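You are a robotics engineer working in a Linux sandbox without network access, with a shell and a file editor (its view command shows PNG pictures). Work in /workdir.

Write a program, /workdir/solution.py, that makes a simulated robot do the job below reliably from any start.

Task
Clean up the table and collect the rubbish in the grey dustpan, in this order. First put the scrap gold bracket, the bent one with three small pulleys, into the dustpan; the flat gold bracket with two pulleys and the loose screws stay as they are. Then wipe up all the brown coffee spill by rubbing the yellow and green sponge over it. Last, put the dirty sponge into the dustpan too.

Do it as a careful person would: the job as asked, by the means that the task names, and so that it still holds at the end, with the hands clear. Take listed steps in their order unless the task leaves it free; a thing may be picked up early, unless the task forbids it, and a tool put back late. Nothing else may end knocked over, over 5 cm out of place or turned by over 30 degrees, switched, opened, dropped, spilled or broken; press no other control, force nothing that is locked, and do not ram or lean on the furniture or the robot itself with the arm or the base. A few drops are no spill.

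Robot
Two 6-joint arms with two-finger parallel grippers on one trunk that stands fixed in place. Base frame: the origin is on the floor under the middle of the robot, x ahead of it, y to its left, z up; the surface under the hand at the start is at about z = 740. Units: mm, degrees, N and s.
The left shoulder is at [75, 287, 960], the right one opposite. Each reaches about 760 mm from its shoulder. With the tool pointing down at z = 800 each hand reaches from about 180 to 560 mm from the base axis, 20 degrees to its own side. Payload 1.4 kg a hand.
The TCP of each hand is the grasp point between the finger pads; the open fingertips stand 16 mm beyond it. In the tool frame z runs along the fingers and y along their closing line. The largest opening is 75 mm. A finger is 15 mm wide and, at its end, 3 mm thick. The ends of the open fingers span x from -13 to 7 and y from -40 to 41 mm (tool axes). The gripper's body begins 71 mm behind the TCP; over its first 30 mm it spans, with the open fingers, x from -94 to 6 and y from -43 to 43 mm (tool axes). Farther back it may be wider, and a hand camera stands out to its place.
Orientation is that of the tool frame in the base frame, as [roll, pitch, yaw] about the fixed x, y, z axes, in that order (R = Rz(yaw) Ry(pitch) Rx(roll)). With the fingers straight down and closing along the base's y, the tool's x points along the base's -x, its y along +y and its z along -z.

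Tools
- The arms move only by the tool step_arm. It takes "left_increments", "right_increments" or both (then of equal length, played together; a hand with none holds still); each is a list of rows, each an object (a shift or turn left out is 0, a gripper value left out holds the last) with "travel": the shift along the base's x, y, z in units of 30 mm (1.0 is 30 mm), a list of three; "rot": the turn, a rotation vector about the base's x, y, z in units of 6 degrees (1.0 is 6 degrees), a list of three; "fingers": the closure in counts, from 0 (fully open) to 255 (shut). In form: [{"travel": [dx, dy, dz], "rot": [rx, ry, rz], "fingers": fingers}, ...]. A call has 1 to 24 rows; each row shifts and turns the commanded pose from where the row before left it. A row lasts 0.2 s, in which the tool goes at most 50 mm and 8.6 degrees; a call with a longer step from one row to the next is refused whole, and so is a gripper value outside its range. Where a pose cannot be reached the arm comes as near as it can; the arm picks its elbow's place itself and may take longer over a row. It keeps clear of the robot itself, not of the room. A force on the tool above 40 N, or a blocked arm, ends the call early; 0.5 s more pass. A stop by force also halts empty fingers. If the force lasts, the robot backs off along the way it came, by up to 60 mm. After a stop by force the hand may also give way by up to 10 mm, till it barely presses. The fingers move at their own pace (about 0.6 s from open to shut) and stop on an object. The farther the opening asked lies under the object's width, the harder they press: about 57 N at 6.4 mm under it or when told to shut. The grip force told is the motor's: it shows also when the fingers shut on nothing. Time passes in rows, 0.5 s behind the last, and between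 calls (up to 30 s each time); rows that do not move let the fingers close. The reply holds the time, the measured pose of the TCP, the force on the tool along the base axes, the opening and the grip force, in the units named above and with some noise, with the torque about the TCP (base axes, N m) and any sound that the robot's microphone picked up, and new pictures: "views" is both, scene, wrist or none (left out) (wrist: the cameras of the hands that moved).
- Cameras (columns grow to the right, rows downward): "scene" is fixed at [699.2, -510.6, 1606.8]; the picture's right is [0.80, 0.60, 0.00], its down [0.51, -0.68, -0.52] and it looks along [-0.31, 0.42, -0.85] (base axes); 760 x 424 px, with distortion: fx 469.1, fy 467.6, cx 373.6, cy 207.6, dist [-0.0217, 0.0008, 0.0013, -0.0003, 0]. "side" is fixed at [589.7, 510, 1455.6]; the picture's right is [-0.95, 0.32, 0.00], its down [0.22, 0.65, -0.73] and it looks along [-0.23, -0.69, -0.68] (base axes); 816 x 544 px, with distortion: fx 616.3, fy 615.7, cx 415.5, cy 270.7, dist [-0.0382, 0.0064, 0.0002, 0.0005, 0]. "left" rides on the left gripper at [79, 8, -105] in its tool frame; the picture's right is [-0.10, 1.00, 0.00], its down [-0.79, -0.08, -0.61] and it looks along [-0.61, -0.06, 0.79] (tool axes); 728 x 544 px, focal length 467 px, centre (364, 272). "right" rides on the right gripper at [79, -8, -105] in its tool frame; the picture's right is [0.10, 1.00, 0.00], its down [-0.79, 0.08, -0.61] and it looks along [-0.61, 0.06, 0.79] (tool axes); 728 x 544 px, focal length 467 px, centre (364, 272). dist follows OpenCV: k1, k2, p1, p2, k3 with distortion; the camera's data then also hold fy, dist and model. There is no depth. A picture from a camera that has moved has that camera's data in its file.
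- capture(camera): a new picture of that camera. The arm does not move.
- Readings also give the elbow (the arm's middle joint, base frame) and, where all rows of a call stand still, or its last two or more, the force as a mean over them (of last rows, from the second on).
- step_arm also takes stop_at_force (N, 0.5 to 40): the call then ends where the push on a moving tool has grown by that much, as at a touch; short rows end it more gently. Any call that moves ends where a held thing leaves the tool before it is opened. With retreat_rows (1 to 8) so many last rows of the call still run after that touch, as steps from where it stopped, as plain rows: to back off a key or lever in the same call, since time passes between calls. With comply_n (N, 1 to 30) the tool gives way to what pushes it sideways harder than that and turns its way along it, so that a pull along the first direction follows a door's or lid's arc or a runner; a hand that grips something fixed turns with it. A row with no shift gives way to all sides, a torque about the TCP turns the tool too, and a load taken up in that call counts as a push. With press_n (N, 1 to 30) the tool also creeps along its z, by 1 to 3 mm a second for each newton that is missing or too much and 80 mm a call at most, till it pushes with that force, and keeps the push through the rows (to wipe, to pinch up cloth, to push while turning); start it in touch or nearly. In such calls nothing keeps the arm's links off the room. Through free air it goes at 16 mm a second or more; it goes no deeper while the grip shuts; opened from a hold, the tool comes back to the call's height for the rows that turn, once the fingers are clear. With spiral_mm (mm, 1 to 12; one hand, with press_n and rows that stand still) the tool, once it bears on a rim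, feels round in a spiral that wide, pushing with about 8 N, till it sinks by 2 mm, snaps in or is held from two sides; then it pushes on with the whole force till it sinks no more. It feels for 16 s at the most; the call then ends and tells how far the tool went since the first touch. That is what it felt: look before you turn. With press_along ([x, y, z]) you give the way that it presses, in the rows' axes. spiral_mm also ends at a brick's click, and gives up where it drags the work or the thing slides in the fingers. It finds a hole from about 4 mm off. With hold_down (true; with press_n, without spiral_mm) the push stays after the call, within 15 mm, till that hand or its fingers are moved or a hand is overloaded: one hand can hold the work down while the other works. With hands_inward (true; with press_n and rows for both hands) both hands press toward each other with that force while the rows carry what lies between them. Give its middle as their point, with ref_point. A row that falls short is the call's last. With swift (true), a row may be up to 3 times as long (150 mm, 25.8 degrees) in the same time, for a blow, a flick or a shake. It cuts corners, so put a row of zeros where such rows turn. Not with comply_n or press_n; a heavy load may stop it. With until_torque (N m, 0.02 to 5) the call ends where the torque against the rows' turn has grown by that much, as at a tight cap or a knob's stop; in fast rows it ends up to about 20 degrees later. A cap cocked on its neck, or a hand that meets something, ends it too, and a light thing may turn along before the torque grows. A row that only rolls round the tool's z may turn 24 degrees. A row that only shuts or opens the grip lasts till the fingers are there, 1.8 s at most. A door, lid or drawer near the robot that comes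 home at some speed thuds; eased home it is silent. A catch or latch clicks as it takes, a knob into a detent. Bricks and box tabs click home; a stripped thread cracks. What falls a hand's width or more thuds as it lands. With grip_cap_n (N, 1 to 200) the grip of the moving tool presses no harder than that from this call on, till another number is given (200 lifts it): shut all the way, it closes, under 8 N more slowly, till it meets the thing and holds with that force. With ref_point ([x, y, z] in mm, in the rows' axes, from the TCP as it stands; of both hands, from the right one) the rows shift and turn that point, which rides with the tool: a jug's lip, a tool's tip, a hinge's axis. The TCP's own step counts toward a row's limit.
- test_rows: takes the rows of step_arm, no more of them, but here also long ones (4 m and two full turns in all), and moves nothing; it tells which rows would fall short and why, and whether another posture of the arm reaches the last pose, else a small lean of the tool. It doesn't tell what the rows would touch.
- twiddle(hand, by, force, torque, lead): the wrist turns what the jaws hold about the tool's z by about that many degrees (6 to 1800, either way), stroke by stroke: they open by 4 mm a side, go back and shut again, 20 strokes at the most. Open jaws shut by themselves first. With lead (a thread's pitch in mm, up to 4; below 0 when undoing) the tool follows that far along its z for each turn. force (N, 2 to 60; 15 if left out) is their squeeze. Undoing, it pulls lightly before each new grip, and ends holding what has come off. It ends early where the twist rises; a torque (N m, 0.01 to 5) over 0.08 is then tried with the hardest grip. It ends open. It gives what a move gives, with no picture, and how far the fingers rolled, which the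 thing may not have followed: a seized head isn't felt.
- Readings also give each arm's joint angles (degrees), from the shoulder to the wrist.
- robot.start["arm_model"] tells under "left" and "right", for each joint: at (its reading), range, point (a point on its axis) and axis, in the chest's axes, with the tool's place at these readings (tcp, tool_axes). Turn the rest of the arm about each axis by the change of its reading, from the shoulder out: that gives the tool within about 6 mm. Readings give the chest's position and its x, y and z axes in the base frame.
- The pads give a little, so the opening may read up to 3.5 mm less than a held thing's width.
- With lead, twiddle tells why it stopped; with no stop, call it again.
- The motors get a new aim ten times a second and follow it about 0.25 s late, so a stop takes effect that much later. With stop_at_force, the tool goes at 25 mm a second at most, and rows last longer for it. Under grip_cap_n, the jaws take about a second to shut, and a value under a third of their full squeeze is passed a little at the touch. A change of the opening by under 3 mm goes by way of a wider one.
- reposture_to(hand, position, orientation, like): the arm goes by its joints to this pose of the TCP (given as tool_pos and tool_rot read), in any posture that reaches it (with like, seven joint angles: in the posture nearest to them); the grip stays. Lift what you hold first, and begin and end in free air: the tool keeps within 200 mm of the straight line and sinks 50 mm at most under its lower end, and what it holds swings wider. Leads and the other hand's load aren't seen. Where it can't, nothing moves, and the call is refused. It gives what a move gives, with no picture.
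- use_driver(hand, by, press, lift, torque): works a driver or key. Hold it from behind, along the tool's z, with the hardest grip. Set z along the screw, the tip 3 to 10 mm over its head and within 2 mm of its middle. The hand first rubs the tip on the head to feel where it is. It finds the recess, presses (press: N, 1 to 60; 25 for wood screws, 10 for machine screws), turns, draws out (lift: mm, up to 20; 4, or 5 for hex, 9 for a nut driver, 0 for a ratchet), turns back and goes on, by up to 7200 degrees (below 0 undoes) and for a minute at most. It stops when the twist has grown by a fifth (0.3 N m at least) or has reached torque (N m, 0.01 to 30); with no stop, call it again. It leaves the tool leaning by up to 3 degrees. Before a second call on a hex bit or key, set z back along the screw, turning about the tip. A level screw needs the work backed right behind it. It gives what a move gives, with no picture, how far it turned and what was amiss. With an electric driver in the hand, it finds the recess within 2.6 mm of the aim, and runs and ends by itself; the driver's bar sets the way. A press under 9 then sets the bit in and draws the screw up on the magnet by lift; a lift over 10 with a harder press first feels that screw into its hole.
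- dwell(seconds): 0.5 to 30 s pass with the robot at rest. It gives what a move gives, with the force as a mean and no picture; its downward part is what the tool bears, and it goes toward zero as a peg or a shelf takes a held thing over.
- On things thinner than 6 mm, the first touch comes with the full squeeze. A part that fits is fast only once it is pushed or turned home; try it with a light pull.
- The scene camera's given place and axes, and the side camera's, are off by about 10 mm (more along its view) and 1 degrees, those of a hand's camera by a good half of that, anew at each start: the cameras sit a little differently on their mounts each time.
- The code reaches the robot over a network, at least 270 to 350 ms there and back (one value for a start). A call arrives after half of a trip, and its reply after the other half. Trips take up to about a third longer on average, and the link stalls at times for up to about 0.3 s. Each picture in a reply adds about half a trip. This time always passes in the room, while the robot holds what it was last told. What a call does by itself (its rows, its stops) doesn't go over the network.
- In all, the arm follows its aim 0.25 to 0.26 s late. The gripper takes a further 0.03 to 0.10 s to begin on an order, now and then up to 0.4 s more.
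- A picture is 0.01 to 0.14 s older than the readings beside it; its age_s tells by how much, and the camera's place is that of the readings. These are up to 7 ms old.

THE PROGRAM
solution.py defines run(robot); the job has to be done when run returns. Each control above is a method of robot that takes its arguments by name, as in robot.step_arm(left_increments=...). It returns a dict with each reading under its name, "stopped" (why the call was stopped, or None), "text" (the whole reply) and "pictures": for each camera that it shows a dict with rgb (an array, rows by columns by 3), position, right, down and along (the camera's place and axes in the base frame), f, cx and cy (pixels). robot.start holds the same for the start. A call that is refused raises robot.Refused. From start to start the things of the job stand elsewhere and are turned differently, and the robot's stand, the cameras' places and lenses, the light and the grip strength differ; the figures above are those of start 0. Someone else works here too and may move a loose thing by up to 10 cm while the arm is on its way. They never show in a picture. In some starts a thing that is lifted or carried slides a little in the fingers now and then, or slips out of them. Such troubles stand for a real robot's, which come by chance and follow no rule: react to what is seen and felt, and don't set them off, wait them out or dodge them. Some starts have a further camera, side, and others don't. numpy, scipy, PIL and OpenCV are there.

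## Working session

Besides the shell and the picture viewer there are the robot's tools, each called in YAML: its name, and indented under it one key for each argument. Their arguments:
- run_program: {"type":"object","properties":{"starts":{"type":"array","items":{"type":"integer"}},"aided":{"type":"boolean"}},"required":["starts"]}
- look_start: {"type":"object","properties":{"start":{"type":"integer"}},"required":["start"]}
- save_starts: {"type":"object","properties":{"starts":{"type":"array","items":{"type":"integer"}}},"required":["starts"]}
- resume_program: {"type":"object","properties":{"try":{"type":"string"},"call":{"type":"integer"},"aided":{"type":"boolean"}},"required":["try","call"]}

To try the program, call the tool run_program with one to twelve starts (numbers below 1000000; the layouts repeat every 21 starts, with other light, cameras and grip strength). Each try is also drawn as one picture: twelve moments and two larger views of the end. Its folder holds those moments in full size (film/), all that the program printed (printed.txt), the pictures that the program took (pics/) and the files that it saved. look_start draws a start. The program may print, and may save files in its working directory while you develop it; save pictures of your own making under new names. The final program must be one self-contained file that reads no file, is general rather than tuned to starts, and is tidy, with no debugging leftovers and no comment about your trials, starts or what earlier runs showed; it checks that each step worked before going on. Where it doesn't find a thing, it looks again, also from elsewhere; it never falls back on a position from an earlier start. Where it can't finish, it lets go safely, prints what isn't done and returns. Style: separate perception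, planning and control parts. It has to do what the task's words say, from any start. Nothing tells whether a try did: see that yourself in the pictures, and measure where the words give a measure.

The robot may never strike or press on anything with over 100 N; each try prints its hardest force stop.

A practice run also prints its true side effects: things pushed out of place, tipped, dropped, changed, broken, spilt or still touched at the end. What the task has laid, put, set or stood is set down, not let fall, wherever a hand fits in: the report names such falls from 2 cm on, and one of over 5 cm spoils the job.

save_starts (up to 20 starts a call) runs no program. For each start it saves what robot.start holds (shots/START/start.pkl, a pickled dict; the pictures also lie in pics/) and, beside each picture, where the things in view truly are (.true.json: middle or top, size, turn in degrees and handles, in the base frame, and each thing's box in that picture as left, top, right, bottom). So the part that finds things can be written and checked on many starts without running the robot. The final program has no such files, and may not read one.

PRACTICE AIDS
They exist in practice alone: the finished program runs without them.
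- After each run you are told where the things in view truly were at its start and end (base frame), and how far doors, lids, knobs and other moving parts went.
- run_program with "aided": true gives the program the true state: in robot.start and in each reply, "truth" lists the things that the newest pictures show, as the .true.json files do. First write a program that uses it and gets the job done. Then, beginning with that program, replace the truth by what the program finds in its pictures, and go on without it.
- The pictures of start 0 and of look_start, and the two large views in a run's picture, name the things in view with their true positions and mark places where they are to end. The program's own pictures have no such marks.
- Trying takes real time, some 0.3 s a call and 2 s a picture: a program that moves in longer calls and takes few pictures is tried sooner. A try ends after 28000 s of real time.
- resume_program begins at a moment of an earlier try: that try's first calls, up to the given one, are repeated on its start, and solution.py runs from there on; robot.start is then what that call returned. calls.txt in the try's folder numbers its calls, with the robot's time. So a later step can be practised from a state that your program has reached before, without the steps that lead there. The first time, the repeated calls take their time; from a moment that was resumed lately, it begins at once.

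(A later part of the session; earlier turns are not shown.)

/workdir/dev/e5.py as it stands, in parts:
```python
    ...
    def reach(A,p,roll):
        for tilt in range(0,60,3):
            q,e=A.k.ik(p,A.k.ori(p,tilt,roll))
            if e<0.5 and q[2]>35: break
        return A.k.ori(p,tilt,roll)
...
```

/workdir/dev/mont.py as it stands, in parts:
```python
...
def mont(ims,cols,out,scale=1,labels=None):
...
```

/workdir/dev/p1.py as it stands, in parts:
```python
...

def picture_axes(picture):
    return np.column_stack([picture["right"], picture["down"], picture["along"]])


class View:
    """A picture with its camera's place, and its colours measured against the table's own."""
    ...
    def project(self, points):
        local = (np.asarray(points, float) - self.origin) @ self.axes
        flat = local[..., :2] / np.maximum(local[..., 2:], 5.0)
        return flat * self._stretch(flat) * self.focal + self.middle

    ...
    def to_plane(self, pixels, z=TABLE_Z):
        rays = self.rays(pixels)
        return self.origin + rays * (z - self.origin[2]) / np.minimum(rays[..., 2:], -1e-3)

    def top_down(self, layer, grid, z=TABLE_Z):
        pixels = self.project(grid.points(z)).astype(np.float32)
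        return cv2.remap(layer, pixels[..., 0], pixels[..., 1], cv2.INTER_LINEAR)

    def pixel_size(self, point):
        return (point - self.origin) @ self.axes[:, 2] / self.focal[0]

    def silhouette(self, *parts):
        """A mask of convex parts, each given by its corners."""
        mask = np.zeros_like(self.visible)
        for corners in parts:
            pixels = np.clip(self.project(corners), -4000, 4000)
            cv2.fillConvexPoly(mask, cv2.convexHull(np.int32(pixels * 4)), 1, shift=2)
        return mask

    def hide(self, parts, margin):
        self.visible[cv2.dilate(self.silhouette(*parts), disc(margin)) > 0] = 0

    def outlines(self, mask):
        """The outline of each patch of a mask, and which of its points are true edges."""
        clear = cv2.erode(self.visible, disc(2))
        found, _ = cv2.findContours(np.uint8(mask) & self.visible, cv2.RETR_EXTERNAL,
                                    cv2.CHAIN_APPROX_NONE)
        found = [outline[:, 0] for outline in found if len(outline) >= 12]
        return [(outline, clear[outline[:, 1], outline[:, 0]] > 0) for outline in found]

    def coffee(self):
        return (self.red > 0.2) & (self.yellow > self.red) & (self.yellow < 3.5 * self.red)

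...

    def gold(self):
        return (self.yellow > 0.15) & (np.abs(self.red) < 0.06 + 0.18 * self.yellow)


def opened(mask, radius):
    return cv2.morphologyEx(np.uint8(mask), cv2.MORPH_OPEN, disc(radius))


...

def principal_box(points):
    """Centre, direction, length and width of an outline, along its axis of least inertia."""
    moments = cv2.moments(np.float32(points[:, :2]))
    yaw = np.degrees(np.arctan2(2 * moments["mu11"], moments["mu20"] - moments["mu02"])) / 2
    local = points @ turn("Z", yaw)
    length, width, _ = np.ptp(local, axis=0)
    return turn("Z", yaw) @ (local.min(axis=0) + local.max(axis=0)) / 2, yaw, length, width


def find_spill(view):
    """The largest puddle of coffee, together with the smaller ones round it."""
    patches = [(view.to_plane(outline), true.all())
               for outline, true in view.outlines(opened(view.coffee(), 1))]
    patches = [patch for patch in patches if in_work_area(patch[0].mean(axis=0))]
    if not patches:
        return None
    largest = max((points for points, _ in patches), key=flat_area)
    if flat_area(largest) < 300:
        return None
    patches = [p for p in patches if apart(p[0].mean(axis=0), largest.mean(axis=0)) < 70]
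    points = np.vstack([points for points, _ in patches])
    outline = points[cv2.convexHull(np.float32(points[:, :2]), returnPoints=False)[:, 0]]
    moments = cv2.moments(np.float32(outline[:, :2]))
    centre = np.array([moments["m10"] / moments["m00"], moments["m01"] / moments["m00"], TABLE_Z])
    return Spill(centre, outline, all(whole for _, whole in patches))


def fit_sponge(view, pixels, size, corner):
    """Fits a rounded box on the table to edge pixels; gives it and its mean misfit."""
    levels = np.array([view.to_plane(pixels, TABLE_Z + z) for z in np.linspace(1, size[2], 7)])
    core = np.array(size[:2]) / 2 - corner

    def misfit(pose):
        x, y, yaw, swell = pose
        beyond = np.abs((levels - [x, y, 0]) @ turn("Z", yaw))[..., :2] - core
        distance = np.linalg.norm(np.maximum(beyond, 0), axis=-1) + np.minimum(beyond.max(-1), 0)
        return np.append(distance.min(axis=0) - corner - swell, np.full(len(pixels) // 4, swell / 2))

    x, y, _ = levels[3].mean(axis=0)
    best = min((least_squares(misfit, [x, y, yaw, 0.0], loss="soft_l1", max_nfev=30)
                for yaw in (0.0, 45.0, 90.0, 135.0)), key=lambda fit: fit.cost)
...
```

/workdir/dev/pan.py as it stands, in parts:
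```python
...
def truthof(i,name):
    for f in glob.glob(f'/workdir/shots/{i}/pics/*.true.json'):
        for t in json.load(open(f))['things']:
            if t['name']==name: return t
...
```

View /workdir/dev/pics/a.png

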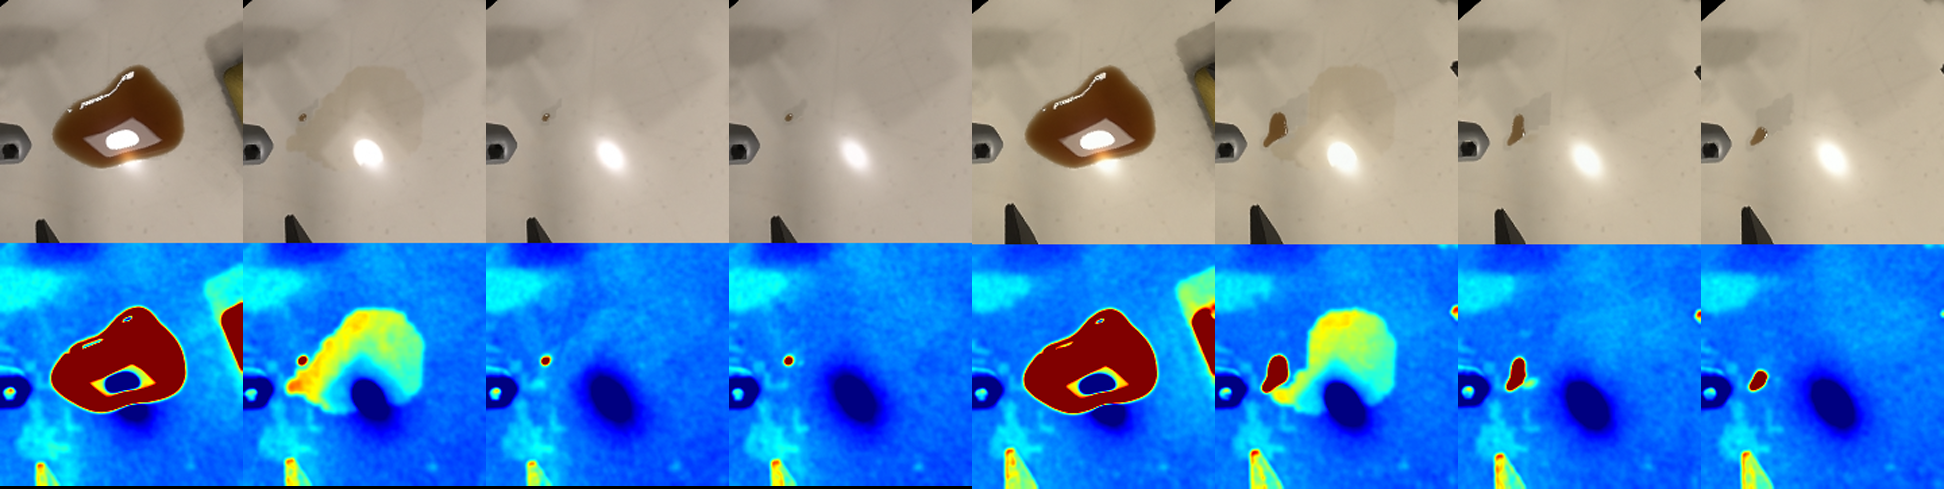

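```bash
cd /workdir/dev; cat > p0.py <<'E'
"""Cleans up a workbench with a two-armed robot.

The bent three-pulley bracket goes into the dustpan, the coffee is rubbed up with the sponge, and
the sponge follows the bracket. Units are mm, degrees and N, in the robot's base frame.
"""
import re
from dataclasses import dataclass, replace
from typing import Callable

import cv2
import numpy as np
from scipy.ndimage import maximum_filter1d
from scipy.optimize import least_squares, minimize
from scipy.spatial.transform import Rotation

TABLE_Z = 740.0
WORK_LOW, WORK_HIGH = np.array([220.0, -640.0]), np.array([790.0, 520.0])
UP = np.array([0.0, 0.0, 1.0])
LEVEL = np.array([1.0, 1.0, 0.0])

# The arm's links, and places on the hand in tool axes.
SHOULDER_OFFSET, UPPER_ARM, FOREARM, WRIST_LINK = 20.0, 264.0, 252.3, 74.0
FINGERS_DOWN = np.diag([-1.0, 1.0, -1.0])
WRIST = np.array([-44.3, 0.0, -166.0])
PAD_MIDDLE = np.array([-4.0, 0.0, 4.0])
OPEN_FINGERTIPS = np.array([[8.0, -40.0, 16.0], [8.0, 40.0, 16.0]])
FULL_OPENING = 75.0
# Cuts through a finger: z, least x, greatest x, thickness.
FINGER_CUTS = np.array([[-64, -92, 9, 28], [-46, -92, 9, 26], [-20, -38, 8, 15], [16, -12, 7, 3]])

SPONGE_SIZE = (94.0, 64.0, 32.0)
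SPONGE_CORNER = 7.5
BRACKET_HEIGHT = 27.0
# The bent bracket's outline is wider than this, the flat one's slimmer.
BENT_WIDTH = 21.0
CLUTTER_HEIGHT = 22.0

# The dustpan in its own axes: x runs from the handle to the lip, z up from the table.
PAN_FRONT, PAN_LIP, PAN_SLOPE, PAN_BACK, PAN_HANDLE = 171.0, 129.0, 8.0, -43.0, -171.0
PAN_HALF_WIDTH, PAN_HANDLE_HALF_WIDTH = 121.0, 12.0
PAN_FLOOR, PAN_WALL, PAN_HANDLE_BOTTOM, PAN_HANDLE_TOP = 3.0, 55.0, 41.0, 64.0

HOVER_HEIGHT = 50.0
TRAVEL_CLEARANCE = 25.0
WIPE_OVERLAP = 16.0
# How far under the table's surface the soft arm is aimed while it rubs.
WIPE_DEPTH = 12.0


# --------------------------------------------------------------------------------------------------
# Geometry
# --------------------------------------------------------------------------------------------------

def turn(axes, angles):
    """Rotation matrices for angles about moving axes, such as "ZXY"."""
    return Rotation.from_euler(axes, angles, degrees=True).as_matrix()


def turn_by(vector):
    return Rotation.from_rotvec(vector, degrees=True).as_matrix()


def heading(yaw):
    return np.array([np.cos(np.radians(yaw)), np.sin(np.radians(yaw)), 0.0])


def apart(a, b):
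    """The distance between places as seen from above."""
    return np.linalg.norm(np.asarray(a)[..., :2] - np.asarray(b)[..., :2], axis=-1)


def skew(a, b):
    """The signed angle between two lines, given by their directions."""
    return (a - b + 90) % 180 - 90


def at_height(point, z):
    return np.array([point[0], point[1], z], float)


def combinations(*values):
    return np.stack(np.meshgrid(*values, indexing="ij"), -1).reshape(-1, len(values)).astype(float)


def in_work_area(point):
    return bool(np.all(point[:2] > WORK_LOW) and np.all(point[:2] < WORK_HIGH))


def flat_area(points):
    return cv2.contourArea(np.float32(points[:, :2]))


def flat_hull(points):
    return points[cv2.convexHull(np.float32(points[:, :2]), returnPoints=False)[:, 0]]


class Grid:
    """A top-down raster of a part of the table: rows run along x, columns along y."""

    def __init__(self, low, high, cell):
        self.low, self.cell = np.asarray(low, float), cell
        self.shape = tuple(np.ceil((high - self.low) / cell).astype(int))
        self.xy = self.low + cell * np.moveaxis(np.indices(self.shape), 0, -1)

    def points(self, z=TABLE_Z):
        return np.dstack([self.xy, np.full(self.shape, z)])

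    def sample(self, layer, points):
        index = np.rint((points[..., :2] - self.low) / self.cell).astype(int)
        index = np.clip(index, 0, np.array(self.shape) - 1)
        return layer[index[..., 0], index[..., 1]]


BENCH = Grid(WORK_LOW, WORK_HIGH, 2.5)


@dataclass
class Pose:
    """A pose of the tool, or a stack of them."""

    position: np.ndarray
    rotation: np.ndarray

    def __getitem__(self, index):
        return Pose(self.position[index], self.rotation[index])

    def shifted(self, shift):
        return Pose(self.position + shift, self.rotation)

    def turned(self, rotation, about):
        return Pose(about + rotation @ (self.position - about), rotation @ self.rotation)

    def drawn_back(self, height):
        """Moved back along the fingers until it stands that much higher."""
        return self.shifted(self.rotation[..., 2] * height / self.rotation[..., 2:, 2])

    def to_base(self, points):
        return self.position[..., None, :] + points @ np.swapaxes(self.rotation, -1, -2)

    def to_tool(self, points):
        return (points - self.position) @ self.rotation

    def way_to(self, other):
        """The shift and the rotation vector that lead to another pose."""
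        rotation = Rotation.from_matrix(other.rotation @ self.rotation.T)
        return other.position - self.position, rotation.as_rotvec(degrees=True)


@dataclass
class Thing:
    """An upright box round something seen; yaw is the direction of its length."""

    centre: np.ndarray
    yaw: float
    size: tuple
    whole: bool = True

    def points(self, count=2):
        unit = combinations(*[np.linspace(-0.5, 0.5, count)] * 2, [-0.5, 0.5])
        return self.centre + (unit * self.size) @ turn("Z", self.yaw).T

    def inside(self, points):
        """How far places lie within its outline; negative outside."""
        local = (points - self.centre) @ turn("Z", self.yaw)
        return np.min(np.array(self.size[:2]) / 2 - np.abs(local[..., :2]), axis=-1)


@dataclass
class Spill:
    centre: np.ndarray
    outline: np.ndarray
    whole: bool


@dataclass
class Dustpan:
    origin: np.ndarray
    yaw: float

    def to_base(self, points):
        return self.origin + np.asarray(points, float) @ turn("Z", self.yaw).T

    def to_own(self, points):
        return (points - self.origin) @ turn("Z", self.yaw)

    @property
    def centre(self):
        return self.to_base([(PAN_BACK + PAN_LIP) / 2, 0, 0])

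    def holds(self, point):
        x, y, _ = self.to_own(point)
        return PAN_BACK < x < PAN_LIP and abs(y) < PAN_HALF_WIDTH

    def parts(self):
        """The corners of its body, its handle and its lip."""
        sides = (-PAN_HALF_WIDTH, PAN_HALF_WIDTH)
        profile = ((PAN_FRONT, 0), (PAN_SLOPE, PAN_WALL), (PAN_BACK, PAN_WALL), (PAN_BACK, 0))
        body = [(x, y, z) for x, z in profile for y in sides]
        ends = ((PAN_BACK, PAN_HANDLE_BOTTOM + 7), (PAN_HANDLE, PAN_HANDLE_TOP - 7))
        handle = [(x, y * PAN_HANDLE_HALF_WIDTH, z + rise)
                  for x, z in ends for y, rise in ((-1, 0), (1, 0), (0, -7), (0, 7))]
        lip = [(x, y, 1) for x in (PAN_LIP, PAN_FRONT) for y in sides]
        return [self.to_base(part) for part in (body, handle, lip)]

    def heights(self, points, with_handle=True):
        """How far its walls and its handle rise over the table at these places."""
        own = self.to_own(points)
        x, y = own[..., 0], np.abs(own[..., 1])
        body = (x > PAN_BACK) & (x < PAN_FRONT) & (y < PAN_HALF_WIDTH)
        side = np.interp(x, [PAN_SLOPE, PAN_FRONT], [PAN_WALL, PAN_FLOOR])
        handle = (x > PAN_HANDLE) & (x <= PAN_BACK) & (y < PAN_HANDLE_HALF_WIDTH) & with_handle
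        parts = [handle, body & (x < PAN_BACK + 12), body & (y > PAN_HALF_WIDTH - 5), body]
        return np.select(parts, [PAN_HANDLE_TOP, PAN_WALL, side, PAN_FLOOR])


def finger_points(opening, side):
    """Points on the faces of one finger, in tool axes."""
    points = []
    for z in (16, 8, 0, -10, -20, -33, -46, -64):
        least, most, thickness = (np.interp(z, FINGER_CUTS[:, 0], cut) for cut in FINGER_CUTS.T[1:])
        across = np.linspace(least, most, 2 + int((most - least) / 14))
        points.append(combinations(across, side * (opening / 2 + np.array([0, thickness])), [z]))
    return np.vstack(points)


def hand_parts(opening):
    """Points on the two fingers, the gripper's body, the wrist and the camera, in tool axes."""
    body = combinations(np.linspace(-94, 8, 4), np.linspace(-66, 66, 5), [-62, -85])
    wrist = combinations([-85, -10], [-40, 40], [-85, -240])
    camera = np.vstack([combinations([72, 100], [-22, 0, 22], [-100, -128]), [[20, 0, -130]]])
    return [finger_points(opening, -1), finger_points(opening, 1), body, wrist, camera]


def hand_points(opening):
    return np.vstack(hand_parts(opening))


E
python - <<'E'
s=open('p1.py').read()
a=s.index('def picture_axes'); b=s.index('def opened')
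head=s[:a]; view=s[a:b]
view=view.replace('''    def gold(self):
        return (self.yellow > 0.15) & (np.abs(self.red) < 0.06 + 0.18 * self.yellow)
''','''    def gold(self):
        return (self.yellow > 0.15) & (np.abs(self.red) < 0.06 + 0.18 * self.yellow)
''')
new=head+'''def disc(radius):
    size = 2 * max(1, int(round(radius))) + 1
    return cv2.getStructuringElement(cv2.MORPH_ELLIPSE, (size, size))


def opened(mask, radius):
    return cv2.morphologyEx(np.uint8(mask), cv2.MORPH_OPEN, disc(radius))


def closed(mask, radius):
    return cv2.morphologyEx(np.uint8(mask), cv2.MORPH_CLOSE, disc(radius))


def grown(mask, radius):
    return cv2.dilate(np.uint8(mask), disc(radius)) > 0


'''+view.replace("cv2.dilate(self.silhouette(*parts), disc(margin)) > 0","grown(self.silhouette(*parts), margin)")+'''def principal_box(points):
    """Centre, direction, length and width of an outline, along its axis of least inertia."""
    moments = cv2.moments(np.float32(points[:, :2]))
    yaw = np.degrees(np.arctan2(2 * moments["mu11"], moments["mu20"] - moments["mu02"])) / 2
    local = points @ turn("Z", yaw)
    length, width, _ = np.ptp(local, axis=0)
    return turn("Z", yaw) @ (local.min(axis=0) + local.max(axis=0)) / 2, yaw, length, width


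def find_spills(view):
    """The largest puddle of coffee, together with the smaller ones round it."""
    patches = [(view.to_plane(outline), true.all())
               for outline, true in view.outlines(opened(view.coffee(), 1))]
    patches = [patch for patch in patches if in_work_area(patch[0].mean(axis=0))]
    largest = max((points for points, _ in patches), key=flat_area, default=None)
    if largest is None or flat_area(largest) < 300:
        return []
    patches = [patch for patch in patches if apart(patch[0].mean(axis=0), largest).min() < 25]
    outline = flat_hull(np.vstack([points for points, _ in patches]))
    moments = cv2.moments(np.float32(outline[:, :2]))
    centre = np.array([moments["m10"] / moments["m00"], moments["m01"] / moments["m00"], TABLE_Z])
    return [Spill(centre, outline, all(whole for _, whole in patches))]


def find_stains(view, spill):
    """Places round a wiped spill that are still tinted, and the share of it that is in sight."""
    grid = Grid(spill.outline.min(axis=0)[:2] - 50, spill.outline.max(axis=0)[:2] + 50, 1.0)
    wetted = cv2.fillConvexPoly(np.zeros(grid.shape, np.uint8),
                                np.int32((spill.outline[:, :2] - grid.low)[:, ::-1].copy()), 1)
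    seen = ~grown(view.top_down(view.visible, grid) == 0, 3)
    if not seen[wetted > 0].any():
        return np.empty((0, 3)), 0.0
    # Shadows are slightly warmer than the lit table; the second term cancels that.
    tint = view.warm + 0.1 * np.log(np.clip(view.light, 0.3, 1.0))
    tint = cv2.GaussianBlur(view.top_down(tint, grid), (0, 0), 1.2)
    tint -= np.median(tint[seen])
    foreign = grown(opened(view.top_down(np.uint8(view.green() | view.gold()), grid), 2), 8)
    film = opened(tint > 0.04, 2) & grown(wetted, 8)
    drops = (tint > 0.12) & (view.top_down(view.red, grid) > 0.07) & grown(wetted, 40)
    return grid.points()[(film | drops) & seen & ~foreign > 0], float(seen[wetted > 0].mean())


def fit_sponge(view, pixels, size, corner):
    """Fits a rounded box on the table to edge pixels; gives it and its mean misfit."""
    levels = np.array([view.to_plane(pixels, TABLE_Z + z) for z in np.linspace(1, size[2], 9)])
    core = np.array(size[:2]) / 2 - corner

    def misfit(pose):
        x, y, yaw, swell = pose
        beyond = np.abs((levels - [x, y, 0]) @ turn("Z", yaw))[..., :2] - core
        distance = np.linalg.norm(np.maximum(beyond, 0), axis=-1) + np.minimum(beyond.max(-1), 0)
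        return np.append(distance.min(axis=0) - corner - swell, [swell / 2] * (len(pixels) // 4))

    x, y, _ = levels[4].mean(axis=0)
    best = min((least_squares(misfit, [x, y, yaw, 0.0], loss="soft_l1", max_nfev=30)
                for yaw in (0.0, 45.0, 90.0, 135.0)), key=lambda fit: fit.cost)
    sponge = Thing(at_height(best.x, TABLE_Z + size[2] / 2), best.x[2], size)
    return sponge, float(np.mean(np.abs(best.fun)))


def find_sponges(view):
    """Patches with the sponge's colours and shape, lying flat or on a long side; best first."""
    green, yellow = view.green(), view.gold() & (view.yellow > 0.3)
    length, width, height = SPONGE_SIZE
    found = []
    for outline, true in view.outlines(opened(closed(green | yellow, 2), 2)):
        points = view.to_plane(outline, TABLE_Z + height / 2)
        middle = points.mean(axis=0)
        if not in_work_area(middle) or not 2500 < flat_area(points) < 25000 or true.sum() < 20:
            continue
        pad = opened(cv2.fillPoly(np.zeros_like(view.visible), [outline], 1) & green, 1) > 0
        if pad.any() and np.median(view.yellow[pad] / -view.red[pad]) > 0.85:
            continue
        pixels = outline[true][::max(1, true.sum() // 120)]
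        flat = fit_sponge(view, pixels, SPONGE_SIZE, SPONGE_CORNER)
        on_edge = fit_sponge(view, pixels, (length, height, width), 2.0)
        sponge, misfit = on_edge if on_edge[1] < 0.5 * flat[1] else flat
        mottling = np.std(np.log(view.light[pad])) if pad.any() else 0.2
        if misfit < 6.0:
            found.append((misfit + 10 * mottling, replace(sponge, whole=true.mean() > 0.6)))
    return [sponge for _, sponge in sorted(found, key=lambda pair: pair[0])]


def find_brackets(view):
    """Gold patches of a bracket's size, glints included; the stoutest first."""
    foreign = grown(opened(view.green() | view.coffee(), 1), 3)
    gold = view.gold() & (view.light > 0.08)
    glints = (view.light > 1.3 * cv2.blur(view.light, (41, 41))) & (view.light > 1.15)
    found = []
    for outline, true in view.outlines(opened(closed(gold | glints & grown(gold, 3), 1), 1)):
        points = view.to_plane(outline, TABLE_Z + BRACKET_HEIGHT / 2)
        if not 280 < flat_area(points) < 3500 or foreign[outline[:, 1], outline[:, 0]].mean() > 0.25:
            continue
        centre, yaw, length, width = principal_box(points)
        inside = cv2.fillPoly(np.zeros_like(view.visible), [outline], 1) > 0
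        if in_work_area(centre) and 35 < length < 120 and view.yellow[inside].mean() > 0.19:
            found.append(Thing(centre, yaw, (length, width, BRACKET_HEIGHT), true.mean() > 0.9))
    return sorted(found, key=lambda thing: -thing.size[1])


def find_dustpans(view):
    """Matches the dustpan's silhouette to what is bluer than the table, and its lip to the dark."""
    warm = cv2.GaussianBlur(view.warm, (0, 0), 1.0)
    known = view.visible * ~(view.green() | view.gold())
    grey = np.float32(np.minimum(np.interp(warm, [-0.3, -0.22, -0.05, -0.02], [-1, 1, 1, -1]),
                                 np.interp(view.light, [0.22, 0.4], [-0.5, 1])) * known)
    black = np.float32(np.minimum(np.interp(warm, [-0.3, -0.2, 0, 0.05], [-1, 2, 2, -1]),
                                  np.interp(view.light, [0.38, 0.6], [1.5, -1])) * known)

    def agreement(pose):
        """The mean agreement and the number of pixels for the body, the handle and the lip."""
        parts = Dustpan(at_height(pose, TABLE_Z), pose[2]).parts()
        body, handle, lip = (view.silhouette(part) & known for part in parts)
        pairs = ((grey, cv2.subtract(body, lip)), (grey, cv2.subtract(handle, body)), (black, lip))
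        return np.array([(cv2.mean(tone, mask)[0], cv2.countNonZero(mask)) for tone, mask in pairs])

    def mismatch(pose):
        return -np.prod(agreement(pose), axis=1) @ [1.0, 2.0, 1.0]

    likeness = cv2.blur(view.top_down(grey, BENCH, TABLE_Z + 15).clip(0), (79, 79),
                        borderType=cv2.BORDER_CONSTANT)
    middle = BENCH.xy.reshape(-1, 2)[np.argmax(likeness)]
    guesses = [np.append(middle - (PAN_LIP + PAN_BACK) / 2 * heading(yaw)[:2], yaw)
               for yaw in range(0, 360, 10)]
    guesses = [min(quarter, key=mismatch) for quarter in np.array_split(guesses, 4)]
    steps = np.vstack([np.zeros(3), np.diag([15.0, 15.0, 8.0])])
    best = min((minimize(mismatch, guess, method="Nelder-Mead",
                         options={"initial_simplex": guess + steps, "xatol": 0.3, "fatol": 5})
                for guess in guesses), key=lambda fit: fit.fun)
    pan = Dustpan(at_height(best.x, TABLE_Z), best.x[2])
    in_sight = view.top_down(view.visible, BENCH)[pan.heights(BENCH.points()) > 0]
    body, _, lip = agreement(best.x)[:, 0]
    note("pan", pan.origin, pan.yaw, in_sight.mean(), body, lip)  #D
    return [pan] if in_sight.size and in_sight.mean() > 0.6 and body > 0.35 and lip > 0.3 else []


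def find_clutter(view, known_parts):
    """Where the bench shows anything but bare table and the known parts, and where it was seen."""
    size = view.pixel_size(view.to_plane(view.middle * [1.0, 0.6]))
    around = cv2.morphologyEx(view.light, cv2.MORPH_CLOSE, disc(np.clip(5 / size, 2, 12)))
    odd = (view.light < 0.7 * around) | (view.light < 0.3) | (np.abs(view.warm) > 0.16)
    seen = (view.visible > 0) & ~grown(view.silhouette(*known_parts), 3 / size)
    spread = max(1, round(BENCH.cell / size))
    share = cv2.blur(np.float32(odd & seen), (spread, spread))
    return view.top_down(share, BENCH, TABLE_Z + 3) > 0.15, view.top_down(view.visible, BENCH) > 0


def find_fingertips(views, expected):
    """The pixels of both open fingertips: the tops of what stays dark in all the views."""
    light = np.max([view.light for view in views], axis=0)
    tips = []
    for column, row in np.int32(expected):
        left, top = column - 70, row - 50
        dark = np.uint8(light[top:top + 150, left:left + 140] < 0.62)
        _, labels, stats, _ = cv2.connectedComponentsWithStats(dark)
        if len(stats) < 2:
            return None
        rows, columns = np.nonzero(labels == 1 + np.argmax(stats[1:, cv2.CC_STAT_AREA]))
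        if rows.min() == 0 or np.sum(rows == rows.min() + 12) > 30:
            return None
        tips.append((left + columns[rows < rows.min() + 4].mean(), top + rows.min() - 0.5))
    return np.array(tips)


@dataclass
class Shot:
    """A hand camera's picture with the tool's pose and opening as they were read."""

    picture: dict
    pose: Pose
    opening: float


class HandEye:
    """Corrects an arm's readings for the tilt and sag of its hand and the seat of its camera."""

    def __init__(self, shot):
        self.mount = shot.pose.to_tool(np.asarray(shot.picture["position"], float))
        self.axes = shot.pose.rotation.T @ picture_axes(shot.picture)
        self.tilt, self.sag, self.white = np.eye(3), 0.0, None

    def corrected(self, pose):
        return Pose(pose.position - self.sag * UP, self.tilt @ pose.rotation)

    def as_read(self, pose):
        return Pose(pose.position + self.sag * UP, self.tilt.T @ pose.rotation)

    def _camera(self, shot):
        pose = self.corrected(shot.pose)
        return pose.position + pose.rotation @ self.mount, pose.rotation @ self.axes

    def view(self, shot):
        view = View(shot.picture, *self._camera(shot), self.white)
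        view.hide(hand_parts(shot.opening)[:3], 5)
        return view

    def seat_camera(self, shots):
        """Places the camera on the hand so that the open fingertips appear where they are seen."""
        views = [self.view(shot) for shot in shots]
        self.white = np.median([view.white for view in views], axis=0)
        pose = self.corrected(shots[0].pose)
        tips = find_fingertips(views, views[0].project(pose.to_base(OPEN_FINGERTIPS)))
        note("tips", tips)  #D
        if tips is not None:
            rays = views[0].rays(tips) @ pose.rotation
            rays /= rays[:, 2:]
            depth = np.ptp(OPEN_FINGERTIPS[:, 1]) / np.linalg.norm(rays[1] - rays[0])
            mount = OPEN_FINGERTIPS.mean(axis=0) - depth * rays.mean(axis=0)
            note("mount", mount - self.mount)  #D
            if np.linalg.norm(mount - self.mount) < 25:
                self.mount = mount

    def level(self, shots):
        """Finds the tilt that puts the spill at one place in all the shots, and gives the spill."""
        views = [(shot, self.view(shot)) for shot in shots]
        sightings = [(shot, view, view.project(spill.centre))
                     for shot, view in views for spill in find_spills(view) if spill.whole]
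        if len(sightings) < 3:
            return None

        def scatter(tilt):
            self.tilt = turn_by(tilt)
            for shot, view, _ in sightings:
                view.origin, view.axes = self._camera(shot)
            places = np.array([view.to_plane(pixel) for _, view, pixel in sightings])
            return np.append((places - places.mean(axis=0)) / 2.0, tilt / 6.0)

        fit = least_squares(scatter, np.full(3, 0.1))
        scatter(fit.x)
        note("tilt", fit.x, fit.fun * 2)  #D
        return next(iter(find_spills(sightings[-1][1])), None)


'''
open('p1.py','w').write(new)
E
cat > p2.py <<'E'
# --------------------------------------------------------------------------------------------------
# Planning
# --------------------------------------------------------------------------------------------------

@dataclass(frozen=True)
class Kind:
    """How one kind of thing is recognised, gripped and laid in the dustpan."""

    name: str
    find: Callable
    skews: tuple       # allowed angles between the thing's length and the finger pads
    slants: tuple      # allowed slopes of the closing line
    tip_height: float  # of the fingertips over the table while they grip
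    squeezed: float    # opening asked while it is held
    pan_places: tuple  # offsets from the dustpan's middle line


BRACKET = Kind("bracket", find_brackets, (0, -12, 12, -24, 24, 80, 90, 100),
               (0, -8, 8, -16, 16, -24, 24), 1.0, 0.0, (-62, 62))
SPONGE = Kind("sponge", find_sponges, (0,), (0, -6, 6, -12, 12), 8.0, 36.0, (-40, -20, 0, 20, 40))


class Reach:
    """The postures of one arm: azimuth, then pitch, swing and roll of the wrist."""

    def __init__(self, base):
        self.base = base

    @staticmethod
    def rotation(azimuth, pitch=0.0, swing=0.0, roll=0.0):
        angles = np.stack(np.broadcast_arrays(azimuth, -pitch, swing, roll), axis=-1)
        return turn("ZYX", angles[..., :3]) @ turn("XYZ", angles[..., 1:] * UP) @ FINGERS_DOWN

    def azimuth(self, point):
        offset = point - self.base
        return np.degrees(np.arctan2(offset[..., 1], offset[..., 0]))

    def posture(self, pose):
        azimuth = self.azimuth(pose.position + pose.rotation @ WRIST)
        frame = self.rotation(azimuth) @ FINGERS_DOWN
        wrist = np.swapaxes(frame, -1, -2) @ pose.rotation @ FINGERS_DOWN
        pitch, swing, roll = Rotation.from_matrix(wrist).as_euler("YXZ", degrees=True).T
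        return np.array([azimuth, -pitch, swing, roll])

    def slack(self, pose):
        """About how many mm are left before the arm is stretched or a joint is at its stop."""
        _, pitch, swing, roll = self.posture(pose)
        wrist = pose.position + pose.rotation @ WRIST
        out = apart(wrist, self.base) - SHOULDER_OFFSET - WRIST_LINK * np.sin(np.radians(pitch))
        up = wrist[..., 2] - self.base[2] + WRIST_LINK * np.cos(np.radians(pitch))
        span = np.hypot(out, up)
        cosine = (span ** 2 + FOREARM ** 2 - UPPER_ARM ** 2) / (2 * span * FOREARM)
        forearm = np.degrees(np.arctan2(up, out) - np.arccos(np.clip(cosine, -1, 1)))
        angles = [87 - np.abs(76.2 + forearm - pitch), 75 - np.abs(swing), 116 - np.abs(roll)]
        return np.min([510 - span, out - 120, 2 * np.min(angles, axis=0)], axis=0)

    def strain(self, *poses):
        """The cost of working at these poses; infinite where one is out of reach."""
        slack = np.min([self.slack(pose) for pose in poses], axis=0)
        return np.where(slack < 0, np.inf, 0.2 * np.maximum(20 - slack, 0))


class Terrain:
    """How high the things on the bench reach, with sloping margins round them."""

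    def __init__(self, pan, clutter, things=(), with_handle=True):
        points = BENCH.points()
        heights = np.where(clutter, CLUTTER_HEIGHT, 0.0)
        if pan is None:
            heights[:] = PAN_HANDLE_TOP
        else:
            walls = pan.heights(points, with_handle)
            heights = np.where(grown(walls > 0, 3), walls, heights)
        for thing in things:
            heights = np.maximum(heights, thing.size[2] * (thing.inside(points) > 0))
        heights = cv2.dilate(np.float32(heights), disc(1))
        for step in range(10):
            neighbours = disc(1) if step % 2 else np.ones((3, 3), np.uint8)
            heights = np.maximum(heights, cv2.dilate(heights, neighbours) - 2 * BENCH.cell)
        self.heights = heights

    def depth(self, pose, body, least=0.0):
        """How deep points of the tool dip into the terrain, which is taken as at least so high."""
        points = pose.to_base(body)
        heights = np.maximum(BENCH.sample(self.heights, points), least)
        return np.max(TABLE_Z + heights - points[..., 2], axis=-1)


@dataclass
class Grasp:
    """A pose of the hand round a thing that rests on the bench."""

    kind: Kind
    thing: Thing
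    pose: Pose
    opening: float
    cost: float = 0.0

    def load(self):
        return self.pose.to_tool(self.thing.points(5))

    def poses_for(self, centres, yaws):
        """The hand's poses when the thing is stood at these places with these directions."""
        turns = turn("XYZ", np.multiply.outer(yaws - self.thing.yaw, UP))
        return self.pose.turned(turns, self.thing.centre).shifted((centres - self.thing.centre) * LEVEL)

    def moved(self, centre, yaw, cost=0.0):
        thing = replace(self.thing, centre=at_height(centre, self.thing.centre[2]), yaw=yaw)
        return replace(self, thing=thing, pose=self.poses_for(centre, yaw), cost=cost)


def visiting_strain(reach, pose):
    """The cost of coming down to a pose, touching the bench there and leaving again."""
    return reach.strain(pose.shifted(-15 * UP), pose.shifted(25 * UP), pose.drawn_back(70))


def plan_grasps(reach, kind, thing, terrain):
    """The grasps that one arm can reach, from the cheapest on."""
    offset, flip, slant, pitch = combinations(kind.skews, [0, 180], kind.slants, range(-12, 43, 6)).T
    angles = np.column_stack([thing.yaw + offset + flip, slant, -pitch])
    poses = Pose(np.zeros_like(angles), turn("ZXY", angles) @ FINGERS_DOWN)
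    length, width, _ = thing.size
    across = np.hypot(length * np.sin(np.radians(offset)), width * np.cos(np.radians(offset)))
    openings = np.minimum(across + 22, FULL_OPENING)
    costs = 0.15 * np.abs(pitch) + 0.5 * np.abs(slant) + 0.2 * np.minimum(np.abs(offset), 70)
    poses.position[:] = (thing.centre - poses.rotation @ PAD_MIDDLE) * LEVEL
    for opening in np.unique(openings):
        chosen, body = openings == opening, hand_points(opening)
        lowest = poses[chosen].to_base(body)[..., 2].min(axis=1)
        poses.position[chosen, 2] = TABLE_Z + kind.tip_height - lowest
        costs[chosen] += np.maximum(terrain.depth(poses[chosen], body) + kind.tip_height, 0)
    costs += visiting_strain(reach, poses)
    return [Grasp(kind, thing, poses[index], openings[index], costs[index])
            for index in np.argsort(costs) if np.isfinite(costs[index])]


def plan_set_downs(reach, grasp, places, terrain):
    """The ways to stand a held thing at one of the places, from the cheapest on."""
    index, yaws = combinations(range(len(places)), range(-180, 180, 15)).T
    centres = places[np.int32(index)]
    poses = grasp.poses_for(centres, grasp.thing.yaw + yaws)
    body = np.vstack([hand_points(grasp.opening), grasp.load()])
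    costs = visiting_strain(reach, poses) + 0.01 * np.abs(reach.posture(poses)[3])
    for stray in [np.zeros(3)] + [14 * heading(yaw) for yaw in range(0, 360, 90)]:
        costs += 0.3 * np.maximum(terrain.depth(poses.shifted(stray), body) - PAN_FLOOR, 0)
    return [grasp.moved(centres[index], grasp.thing.yaw + yaws[index], costs[index])
            for index in np.argsort(costs)[:60] if np.isfinite(costs[index])]


def pan_places(pan, kind):
    return pan.to_base(combinations([40, 28, 52], kind.pan_places, [0]))


@dataclass
class Wipe:
    stroke_ends: Pose
    cost: float


def plan_wipes(reach, grasp, dirt, terrain, ground):
    """Zigzags that carry the sponge out over all the dirt, from the cheapest on.

    The hand has to clear the terrain; the sponge, which fits under the dustpan's handle, the ground.
    """
    zigzag = combinations([-1, 0, 1], [-1, 1], [0])
    shares = np.linspace(1, 0, 9)
    hand, load = hand_points(grasp.kind.squeezed), grasp.load()
    wipes = []
    for yaw in grasp.thing.yaw + np.arange(-180, 180, 15):
        axes = turn("Z", yaw)
        local = dirt @ axes
        middle = axes @ (local.min(axis=0) + local.max(axis=0)) / 2
        span = np.maximum((np.ptp(local, axis=0) - grasp.thing.size) / 2 + WIPE_OVERLAP, [12, 25, 0])
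        ends = middle + (zigzag * span) @ axes.T
        if np.isinf(reach.strain(grasp.poses_for(middle, yaw))):
            continue
        options = middle + np.multiply.outer(shares, ends - middle)
        poses = grasp.poses_for(options.reshape(-1, 3), np.full(options.size // 3, yaw))
        strains = reach.strain(poses.shifted(-WIPE_DEPTH * UP)).reshape(len(shares), -1)
        depths = np.maximum(terrain.depth(poses, hand), ground.depth(poses, load) - 1)
        free = np.isfinite(strains) & (depths.reshape(strains.shape) <= 0)
        if not free.any(axis=0).all():
            continue
        chosen = free.argmax(axis=0), np.arange(len(ends))
        overlap = np.max([Thing(end, yaw, grasp.thing.size).inside(dirt) for end in options[chosen]], 0)
        poses = grasp.poses_for(options[chosen], np.full(len(ends), yaw))
        cost = (max(WIPE_OVERLAP - overlap.min(), 0) + strains[chosen].max()
                + 0.02 * np.abs(reach.posture(poses)[3]).mean())
        wipes.append(Wipe(poses, cost))
    return sorted(wipes, key=lambda wipe: wipe.cost)


def choose_grasp(grasps, plan_uses):
    """The grasp that is cheapest together with the best use that can be made of it."""
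    best = None
    for grasp in grasps[:25]:
        if best is not None and grasp.cost > best.cost - 1:
            break
        for use in plan_uses(grasp)[:1]:
            if best is None or grasp.cost + use.cost < best.cost:
                best = replace(grasp, cost=grasp.cost + use.cost)
    return best


def plan_look(reach, mount, target, distance, aside=0.0):
    """The steepest pose from which the hand's camera sees a place beyond the fingertips."""
    sight = turn("Y", -22) @ UP + [0, aside, 0]
    pitch, farther = combinations(range(-20, 56, 5), [0, 40, 80, 140, 220, 320]).T
    rotations = reach.rotation(reach.azimuth(target), pitch)
    offsets = mount + np.outer(distance + farther, sight)
    poses = Pose(target - np.einsum("nij,nj->ni", rotations, offsets), rotations)
    too_low = poses.position[:, 2] < TABLE_Z + 90
    costs = pitch + 0.15 * farther + 10 * np.maximum(10 - reach.slack(poses), 0) + 500 * too_low
    return poses[np.argmin(costs)]


def plan_rest(reach):
    position = reach.base + [230, 0.1 * reach.base[1], 20]
    return Pose(position, reach.rotation(reach.azimuth(position)))


def plan_travel(reach, start, goal, body, terrain):
    """Poses along the straight way to a goal, raised where the terrain requires it."""
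    first, last = reach.posture(start), reach.posture(goal)
    count = 2 + int(max(apart(start.position, goal.position) / 20, np.abs(last - first).max() / 7))
    poses = Pose(np.linspace(start.position, goal.position, count),
                 reach.rotation(*np.linspace(first, last, count).T))
    lifts = np.maximum(terrain.depth(poses, body, CLUTTER_HEIGHT) + TRAVEL_CLEARANCE, 0)
    poses = poses.shifted(np.outer(maximum_filter1d(lifts, 5), UP))
    return [poses[index] for index in range(count)]


def plan_rows(start, poses, stride):
    """Cuts a way into poses that lie no more than one row apart."""
    steps = []
    for pose in poses:
        shift, rotation = start.way_to(pose)
        count = 1 + int(max(np.linalg.norm(shift) / stride, np.linalg.norm(rotation) / 8))
        steps += [Pose(start.position + share * shift, turn_by(share * rotation) @ start.rotation)
                  for share in np.arange(1, count + 1) / count]
        start = pose
    return steps


E
python - <<'E'
import pickle,glob
for f in glob.glob('/workdir/runs/*/log.pkl'):
    for t,o in pickle.load(open(f,'rb')):
        if 'reach' in o['text'] or o['stopped']: print(f,o['stopped'],[k for k in o],o['text'][:900]); raise SystemExit
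E
```

```text
/workdir/runs/004_start21/log.pkl None ['stopped', 'text', 't', 'left_tool_pos', 'left_tool_rot', 'left_ft_force', 'left_moment', 'left_width', 'left_grip_force', 'left_joint angles', 'left_elbow', 'left hand out of reach, approached as far as the arm can', 'right_tool_pos', 'right_tool_rot', 'right_ft_force', 'right_moment', 'right_width', 'right_grip_force', 'right_joint angles', 'right_elbow', "left joints allow a turn about the tool's z of", 'chest position', 'chest axes', 'truth', 'pictures'] t: 29.2
left_tool_pos: [450.6, 139.8, 828.5]
left_tool_rot: [-179.8, -12.4, 161.3]
left_ft_force: [-12.3, 4.8, -0.4]
left_moment: [-0.07, -0.01, 0.05]
left_width: 75.0
left_grip_force: 0.0
left_joint angles: [21.7, 67.8, 0.0, 37.4, 87.2, 89.1, 2.9]
left_elbow: [306.0, 205.2, 1059.0]
left hand out of reach, approached as far as the arm can: row 10 (row 10: joint 4 at its end (1 is at the shoulder); short by 1.0 mm and 4.0 degrees)
right_tool_pos: [301.8, -351.1, 999.0]
right_tool_rot: [-179.4, -0.5, 179.9]
right_ft_force: [1.6, -0.6, 0.1]
right_moment: [-0.02, -0.04, -0.05]
right_width: 75.2
right_grip_force: 0.1
right_joint angles: [-9.8, 4.4, 0.0, 95.8, 80.2, 90.6, -9.7]
right_elbow: [100.8, -306.1, 1222.2]
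left joints allow a turn about the tool's z of: [120.0, -120.0]
chest position: [0.2, 0.1, 960.0]
chest axes: [[1.0, 0.0, 0.0], [0.0, 1.0, 0.0], [0.0, 0.0, 1.0]]
```

```bash
cd /workdir/dev; python - <<'E'
s=open('p1.py').read()
a=s.index('def principal_box'); b=s.index('def find_spills')
s=s[:a]+'''def principal_box(points, smear):
    """Centre, direction, length and width of an outline that a slanting view has smeared."""
    moments = cv2.moments(np.float32(points[:, :2]))
    spread = np.array([[moments["mu20"], moments["mu11"]], [moments["mu11"], moments["mu02"]]])
    spread = spread / moments["m00"] - np.outer(smear[:2], smear[:2]) / 16
    yaw = np.degrees(np.arctan2(2 * spread[0, 1], spread[0, 0] - spread[1, 1])) / 2
    axes = turn("Z", yaw)
    local = points @ axes
    length, width, _ = np.sqrt(np.maximum(np.ptp(local, axis=0) ** 2 - (smear @ axes) ** 2, 0))
    return axes @ (local.min(axis=0) + local.max(axis=0)) / 2, yaw, length, width


'''+s[b:]
s=s.replace('''        centre, yaw, length, width = principal_box(points)
''','''        ray = view.rays(outline.mean(axis=0))
        centre, yaw, length, width = principal_box(points, SM * BRACKET_HEIGHT * ray / ray[2])
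''')
open('p1.py','w').write(s)
E
cat > t2.py <<'E'
def note(*a): pass
exec(open('p0.py').read()+open('p1.py').read())
from mont import *
from pan import truthof
np.set_printoptions(precision=1,suppress=True,linewidth=200)
V=[]
for i in range(40):
  s=load(i)
  for cam in ('scene','side'):
    c=s['pictures'][cam]; V.append(('fix',c,None,truthof(i,'three pulley bracket'),truthof(i,'two pulley bracket')))
for r in ('003_start0','008_start2','008_start10','008_start11','008_start17'):
    L=pickle.load(open(f'../runs/{r}/log.pkl','rb')); i=int(r.split('start')[1])
    for t,o in L:
        for h in ('left','right'):
            if h in o['pictures']: V.append(('hand',o['pictures'][h],Shot(o['pictures'][h],Pose(np.array(o[h+'_tool_pos']),turn('xyz',o[h+'_tool_rot'])),o[h+'_width']),truthof(i,'three pulley bracket'),truthof(i,'two pulley bracket')))
R={}
for k,c,sh,tb,tf in V:
    v=HandEye(sh).view(sh) if sh else View(c,c['position'],picture_axes(c))
    for SM in (0,0.45,0.6,0.75):
        for b in find_brackets(v):
            if not b.whole: continue
            w='bent' if apart(b.centre,tb['centre'])<70 else 'flat' if apart(b.centre,tf['centre'])<70 else 'other'
            R.setdefault((w,k,SM),[]).append((b.size[0],b.size[1],skew(b.yaw,tb['yaw']),*b.centre[:2]))
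for k in sorted(R):
    A=np.array(R[k]); y=np.degrees(np.angle(np.exp(4j*np.radians(A[:,2])).mean()))/4; e=(A[:,2]-y+45)%90-45
    print(k,len(A),'len',np.percentile(A[:,0],[0,50,100]),'w',np.percentile(A[:,1],[0,5,50,95,100]),'yaw',y.round(),e.std().round(1),abs(e).max().round(), A[:4,3:] if k[0]=='other' else '')
E
python t2.py
```

```text
Traceback (most recent call last):
  File "/workdir/dev/t2.py", line 22, in <module>
    w='bent' if apart(b.centre,tb['centre'])<70 else 'flat' if apart(b.centre,tf['centre'])<70 else 'other'
                                                                              ~~^^^^^^^^^^
TypeError: 'NoneType' object is not subscriptable
```

```bash
cd /workdir/dev; sed -i "s/'flat' if apart/'flat' if tf and apart/" t2.py; python t2.py
```

```text
('bent', 'fix', 0) 80 len [44.5 57.  71.3] w [22.7 25.2 28.6 38.7 43.5] yaw -3.0 4.3 11.0 
('bent', 'fix', 0.45) 80 len [44.3 56.5 70.2] w [22.2 25.2 28.2 37.5 41.5] yaw -3.0 3.7 10.0 
('bent', 'fix', 0.6) 80 len [44.1 55.7 69.3] w [21.7 25.2 28.  36.4 40.5] yaw -3.0 3.4 9.0 
('bent', 'fix', 0.75) 80 len [43.8 55.2 68.2] w [21.1 24.6 27.6 34.8 38.5] yaw -3.0 3.1 8.0 
('bent', 'hand', 0) 35 len [41.4 53.7 86. ] w [17.3 23.9 30.6 40.3 45.8] yaw -1.0 12.8 42.0 
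('bent', 'hand', 0.45) 35 len [38.2 52.5 84.6] w [17.3 22.7 30.3 39.  46.3] yaw -1.0 12.3 39.0 
('bent', 'hand', 0.6) 34 len [37.1 52.  83.4] w [17.3 21.8 30.2 38.5 46.8] yaw -1.0 11.9 39.0 
('bent', 'hand', 0.75) 33 len [36.7 51.2 82. ] w [14.5 21.  29.6 36.2 47.1] yaw -1.0 9.7 34.0 
('flat', 'fix', 0) 51 len [42.5 49.6 56.7] w [11.8 13.3 15.8 18.7 20.8] yaw 9.0 25.2 45.0 
('flat', 'fix', 0.45) 51 len [41.  49.  56.2] w [ 5.4 10.6 14.4 17.5 19.4] yaw 9.0 26.2 45.0 
('flat', 'fix', 0.6) 51 len [39.9 48.7 55.9] w [ 0.   3.5 13.5 16.8 18.2] yaw 8.0 26.9 45.0 
('flat', 'fix', 0.75) 51 len [38.6 48.3 55.5] w [ 0.   0.  12.9 15.9 16.5] yaw 6.0 27.0 44.0 
('flat', 'hand', 0) 29 len [41.  56.  68.1] w [13.3 14.4 19.8 28.  37.7] yaw 32.0 21.4 43.0 
('flat', 'hand', 0.45) 28 len [42.7 55.4 66.9] w [ 4.2  8.3 17.4 21.6 24.5] yaw 32.0 20.9 39.0 
('flat', 'hand', 0.6) 28 len [42.6 54.9 65.9] w [ 0.   0.  15.3 20.2 21.2] yaw 32.0 20.9 40.0 
('flat', 'hand', 0.75) 28 len [41.9 54.3 64.7] w [ 0.   0.  11.2 19.6 20.1] yaw 32.0 21.0 41.0 
('other', 'fix', 0) 5 len [44.9 46.8 49.5] w [10.9 11.2 13.8 15.5 15.8] yaw 35.0 11.8 19.0 [[619.3 118. ]
 [653.7  84.4]
 [642.2 112.4]
 [629.5 108.7]]
('other', 'fix', 0.45) 5 len [44.4 45.2 48.9] w [ 9.2  9.6 11.8 12.8 13. ] yaw 37.0 11.8 19.0 [[619.6 118.6]
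 [653.7  84.6]
 [642.5 113.1]
 [629.6 109. ]]
('other', 'fix', 0.6) 5 len [43.9 44.1 48.4] w [ 5.3  5.8  9.6 12.  12.2] yaw 38.0 11.8 18.0 [[619.6 118.9]
 [653.8  84.6]
 [642.6 113.5]
 [629.7 109.2]]
('other', 'fix', 0.75) 5 len [42.4 43.6 47.8] w [ 0.   0.8  4.8 11.  11. ] yaw 40.0 11.8 18.0 [[619.7 119.2]
 [653.8  84.7]
 [642.4 113.5]
 [629.8 109.4]]
```

```bash
cd /workdir/dev; sed -i 's/SM \* BRACKET/0.75 * BRACKET/' p1.py; sed -n '1,/^R={}/p' t2.py > t3.py; cat >> t3.py <<'E'
ims=[];lab=[]
for k,c,sh,tb,tf in V:
    if not sh: continue
    v=HandEye(sh).view(sh)
    for b in find_brackets(v):
        if b.whole and apart(b.centre,tb['centre'])<70:
            im=c['rgb'].copy(); 
            for o,t in v.outlines(opened(closed(v.gold(),1),1)): im[o[:,1],o[:,0]]=(0,0,255)
            P=b.points()[[0,2,6,4]]; P[:,2]=b.centre[2]; cv2.polylines(im,[np.int32(v.project(P))],True,(255,0,0))
            n=int(110/v.pixel_size(b.centre)); u=v.project(b.centre)
            ims.append(cv2.resize(cv2.getRectSubPix(im,(n,n),tuple(map(float,u))),(240,240))); lab.append('%d %d %d'%(*b.size[:2],skew(b.yaw,tb['yaw'])))
mont(ims,8,'pics/a.png',1,lab)
E
python t3.py
```

```text
(no output)
```

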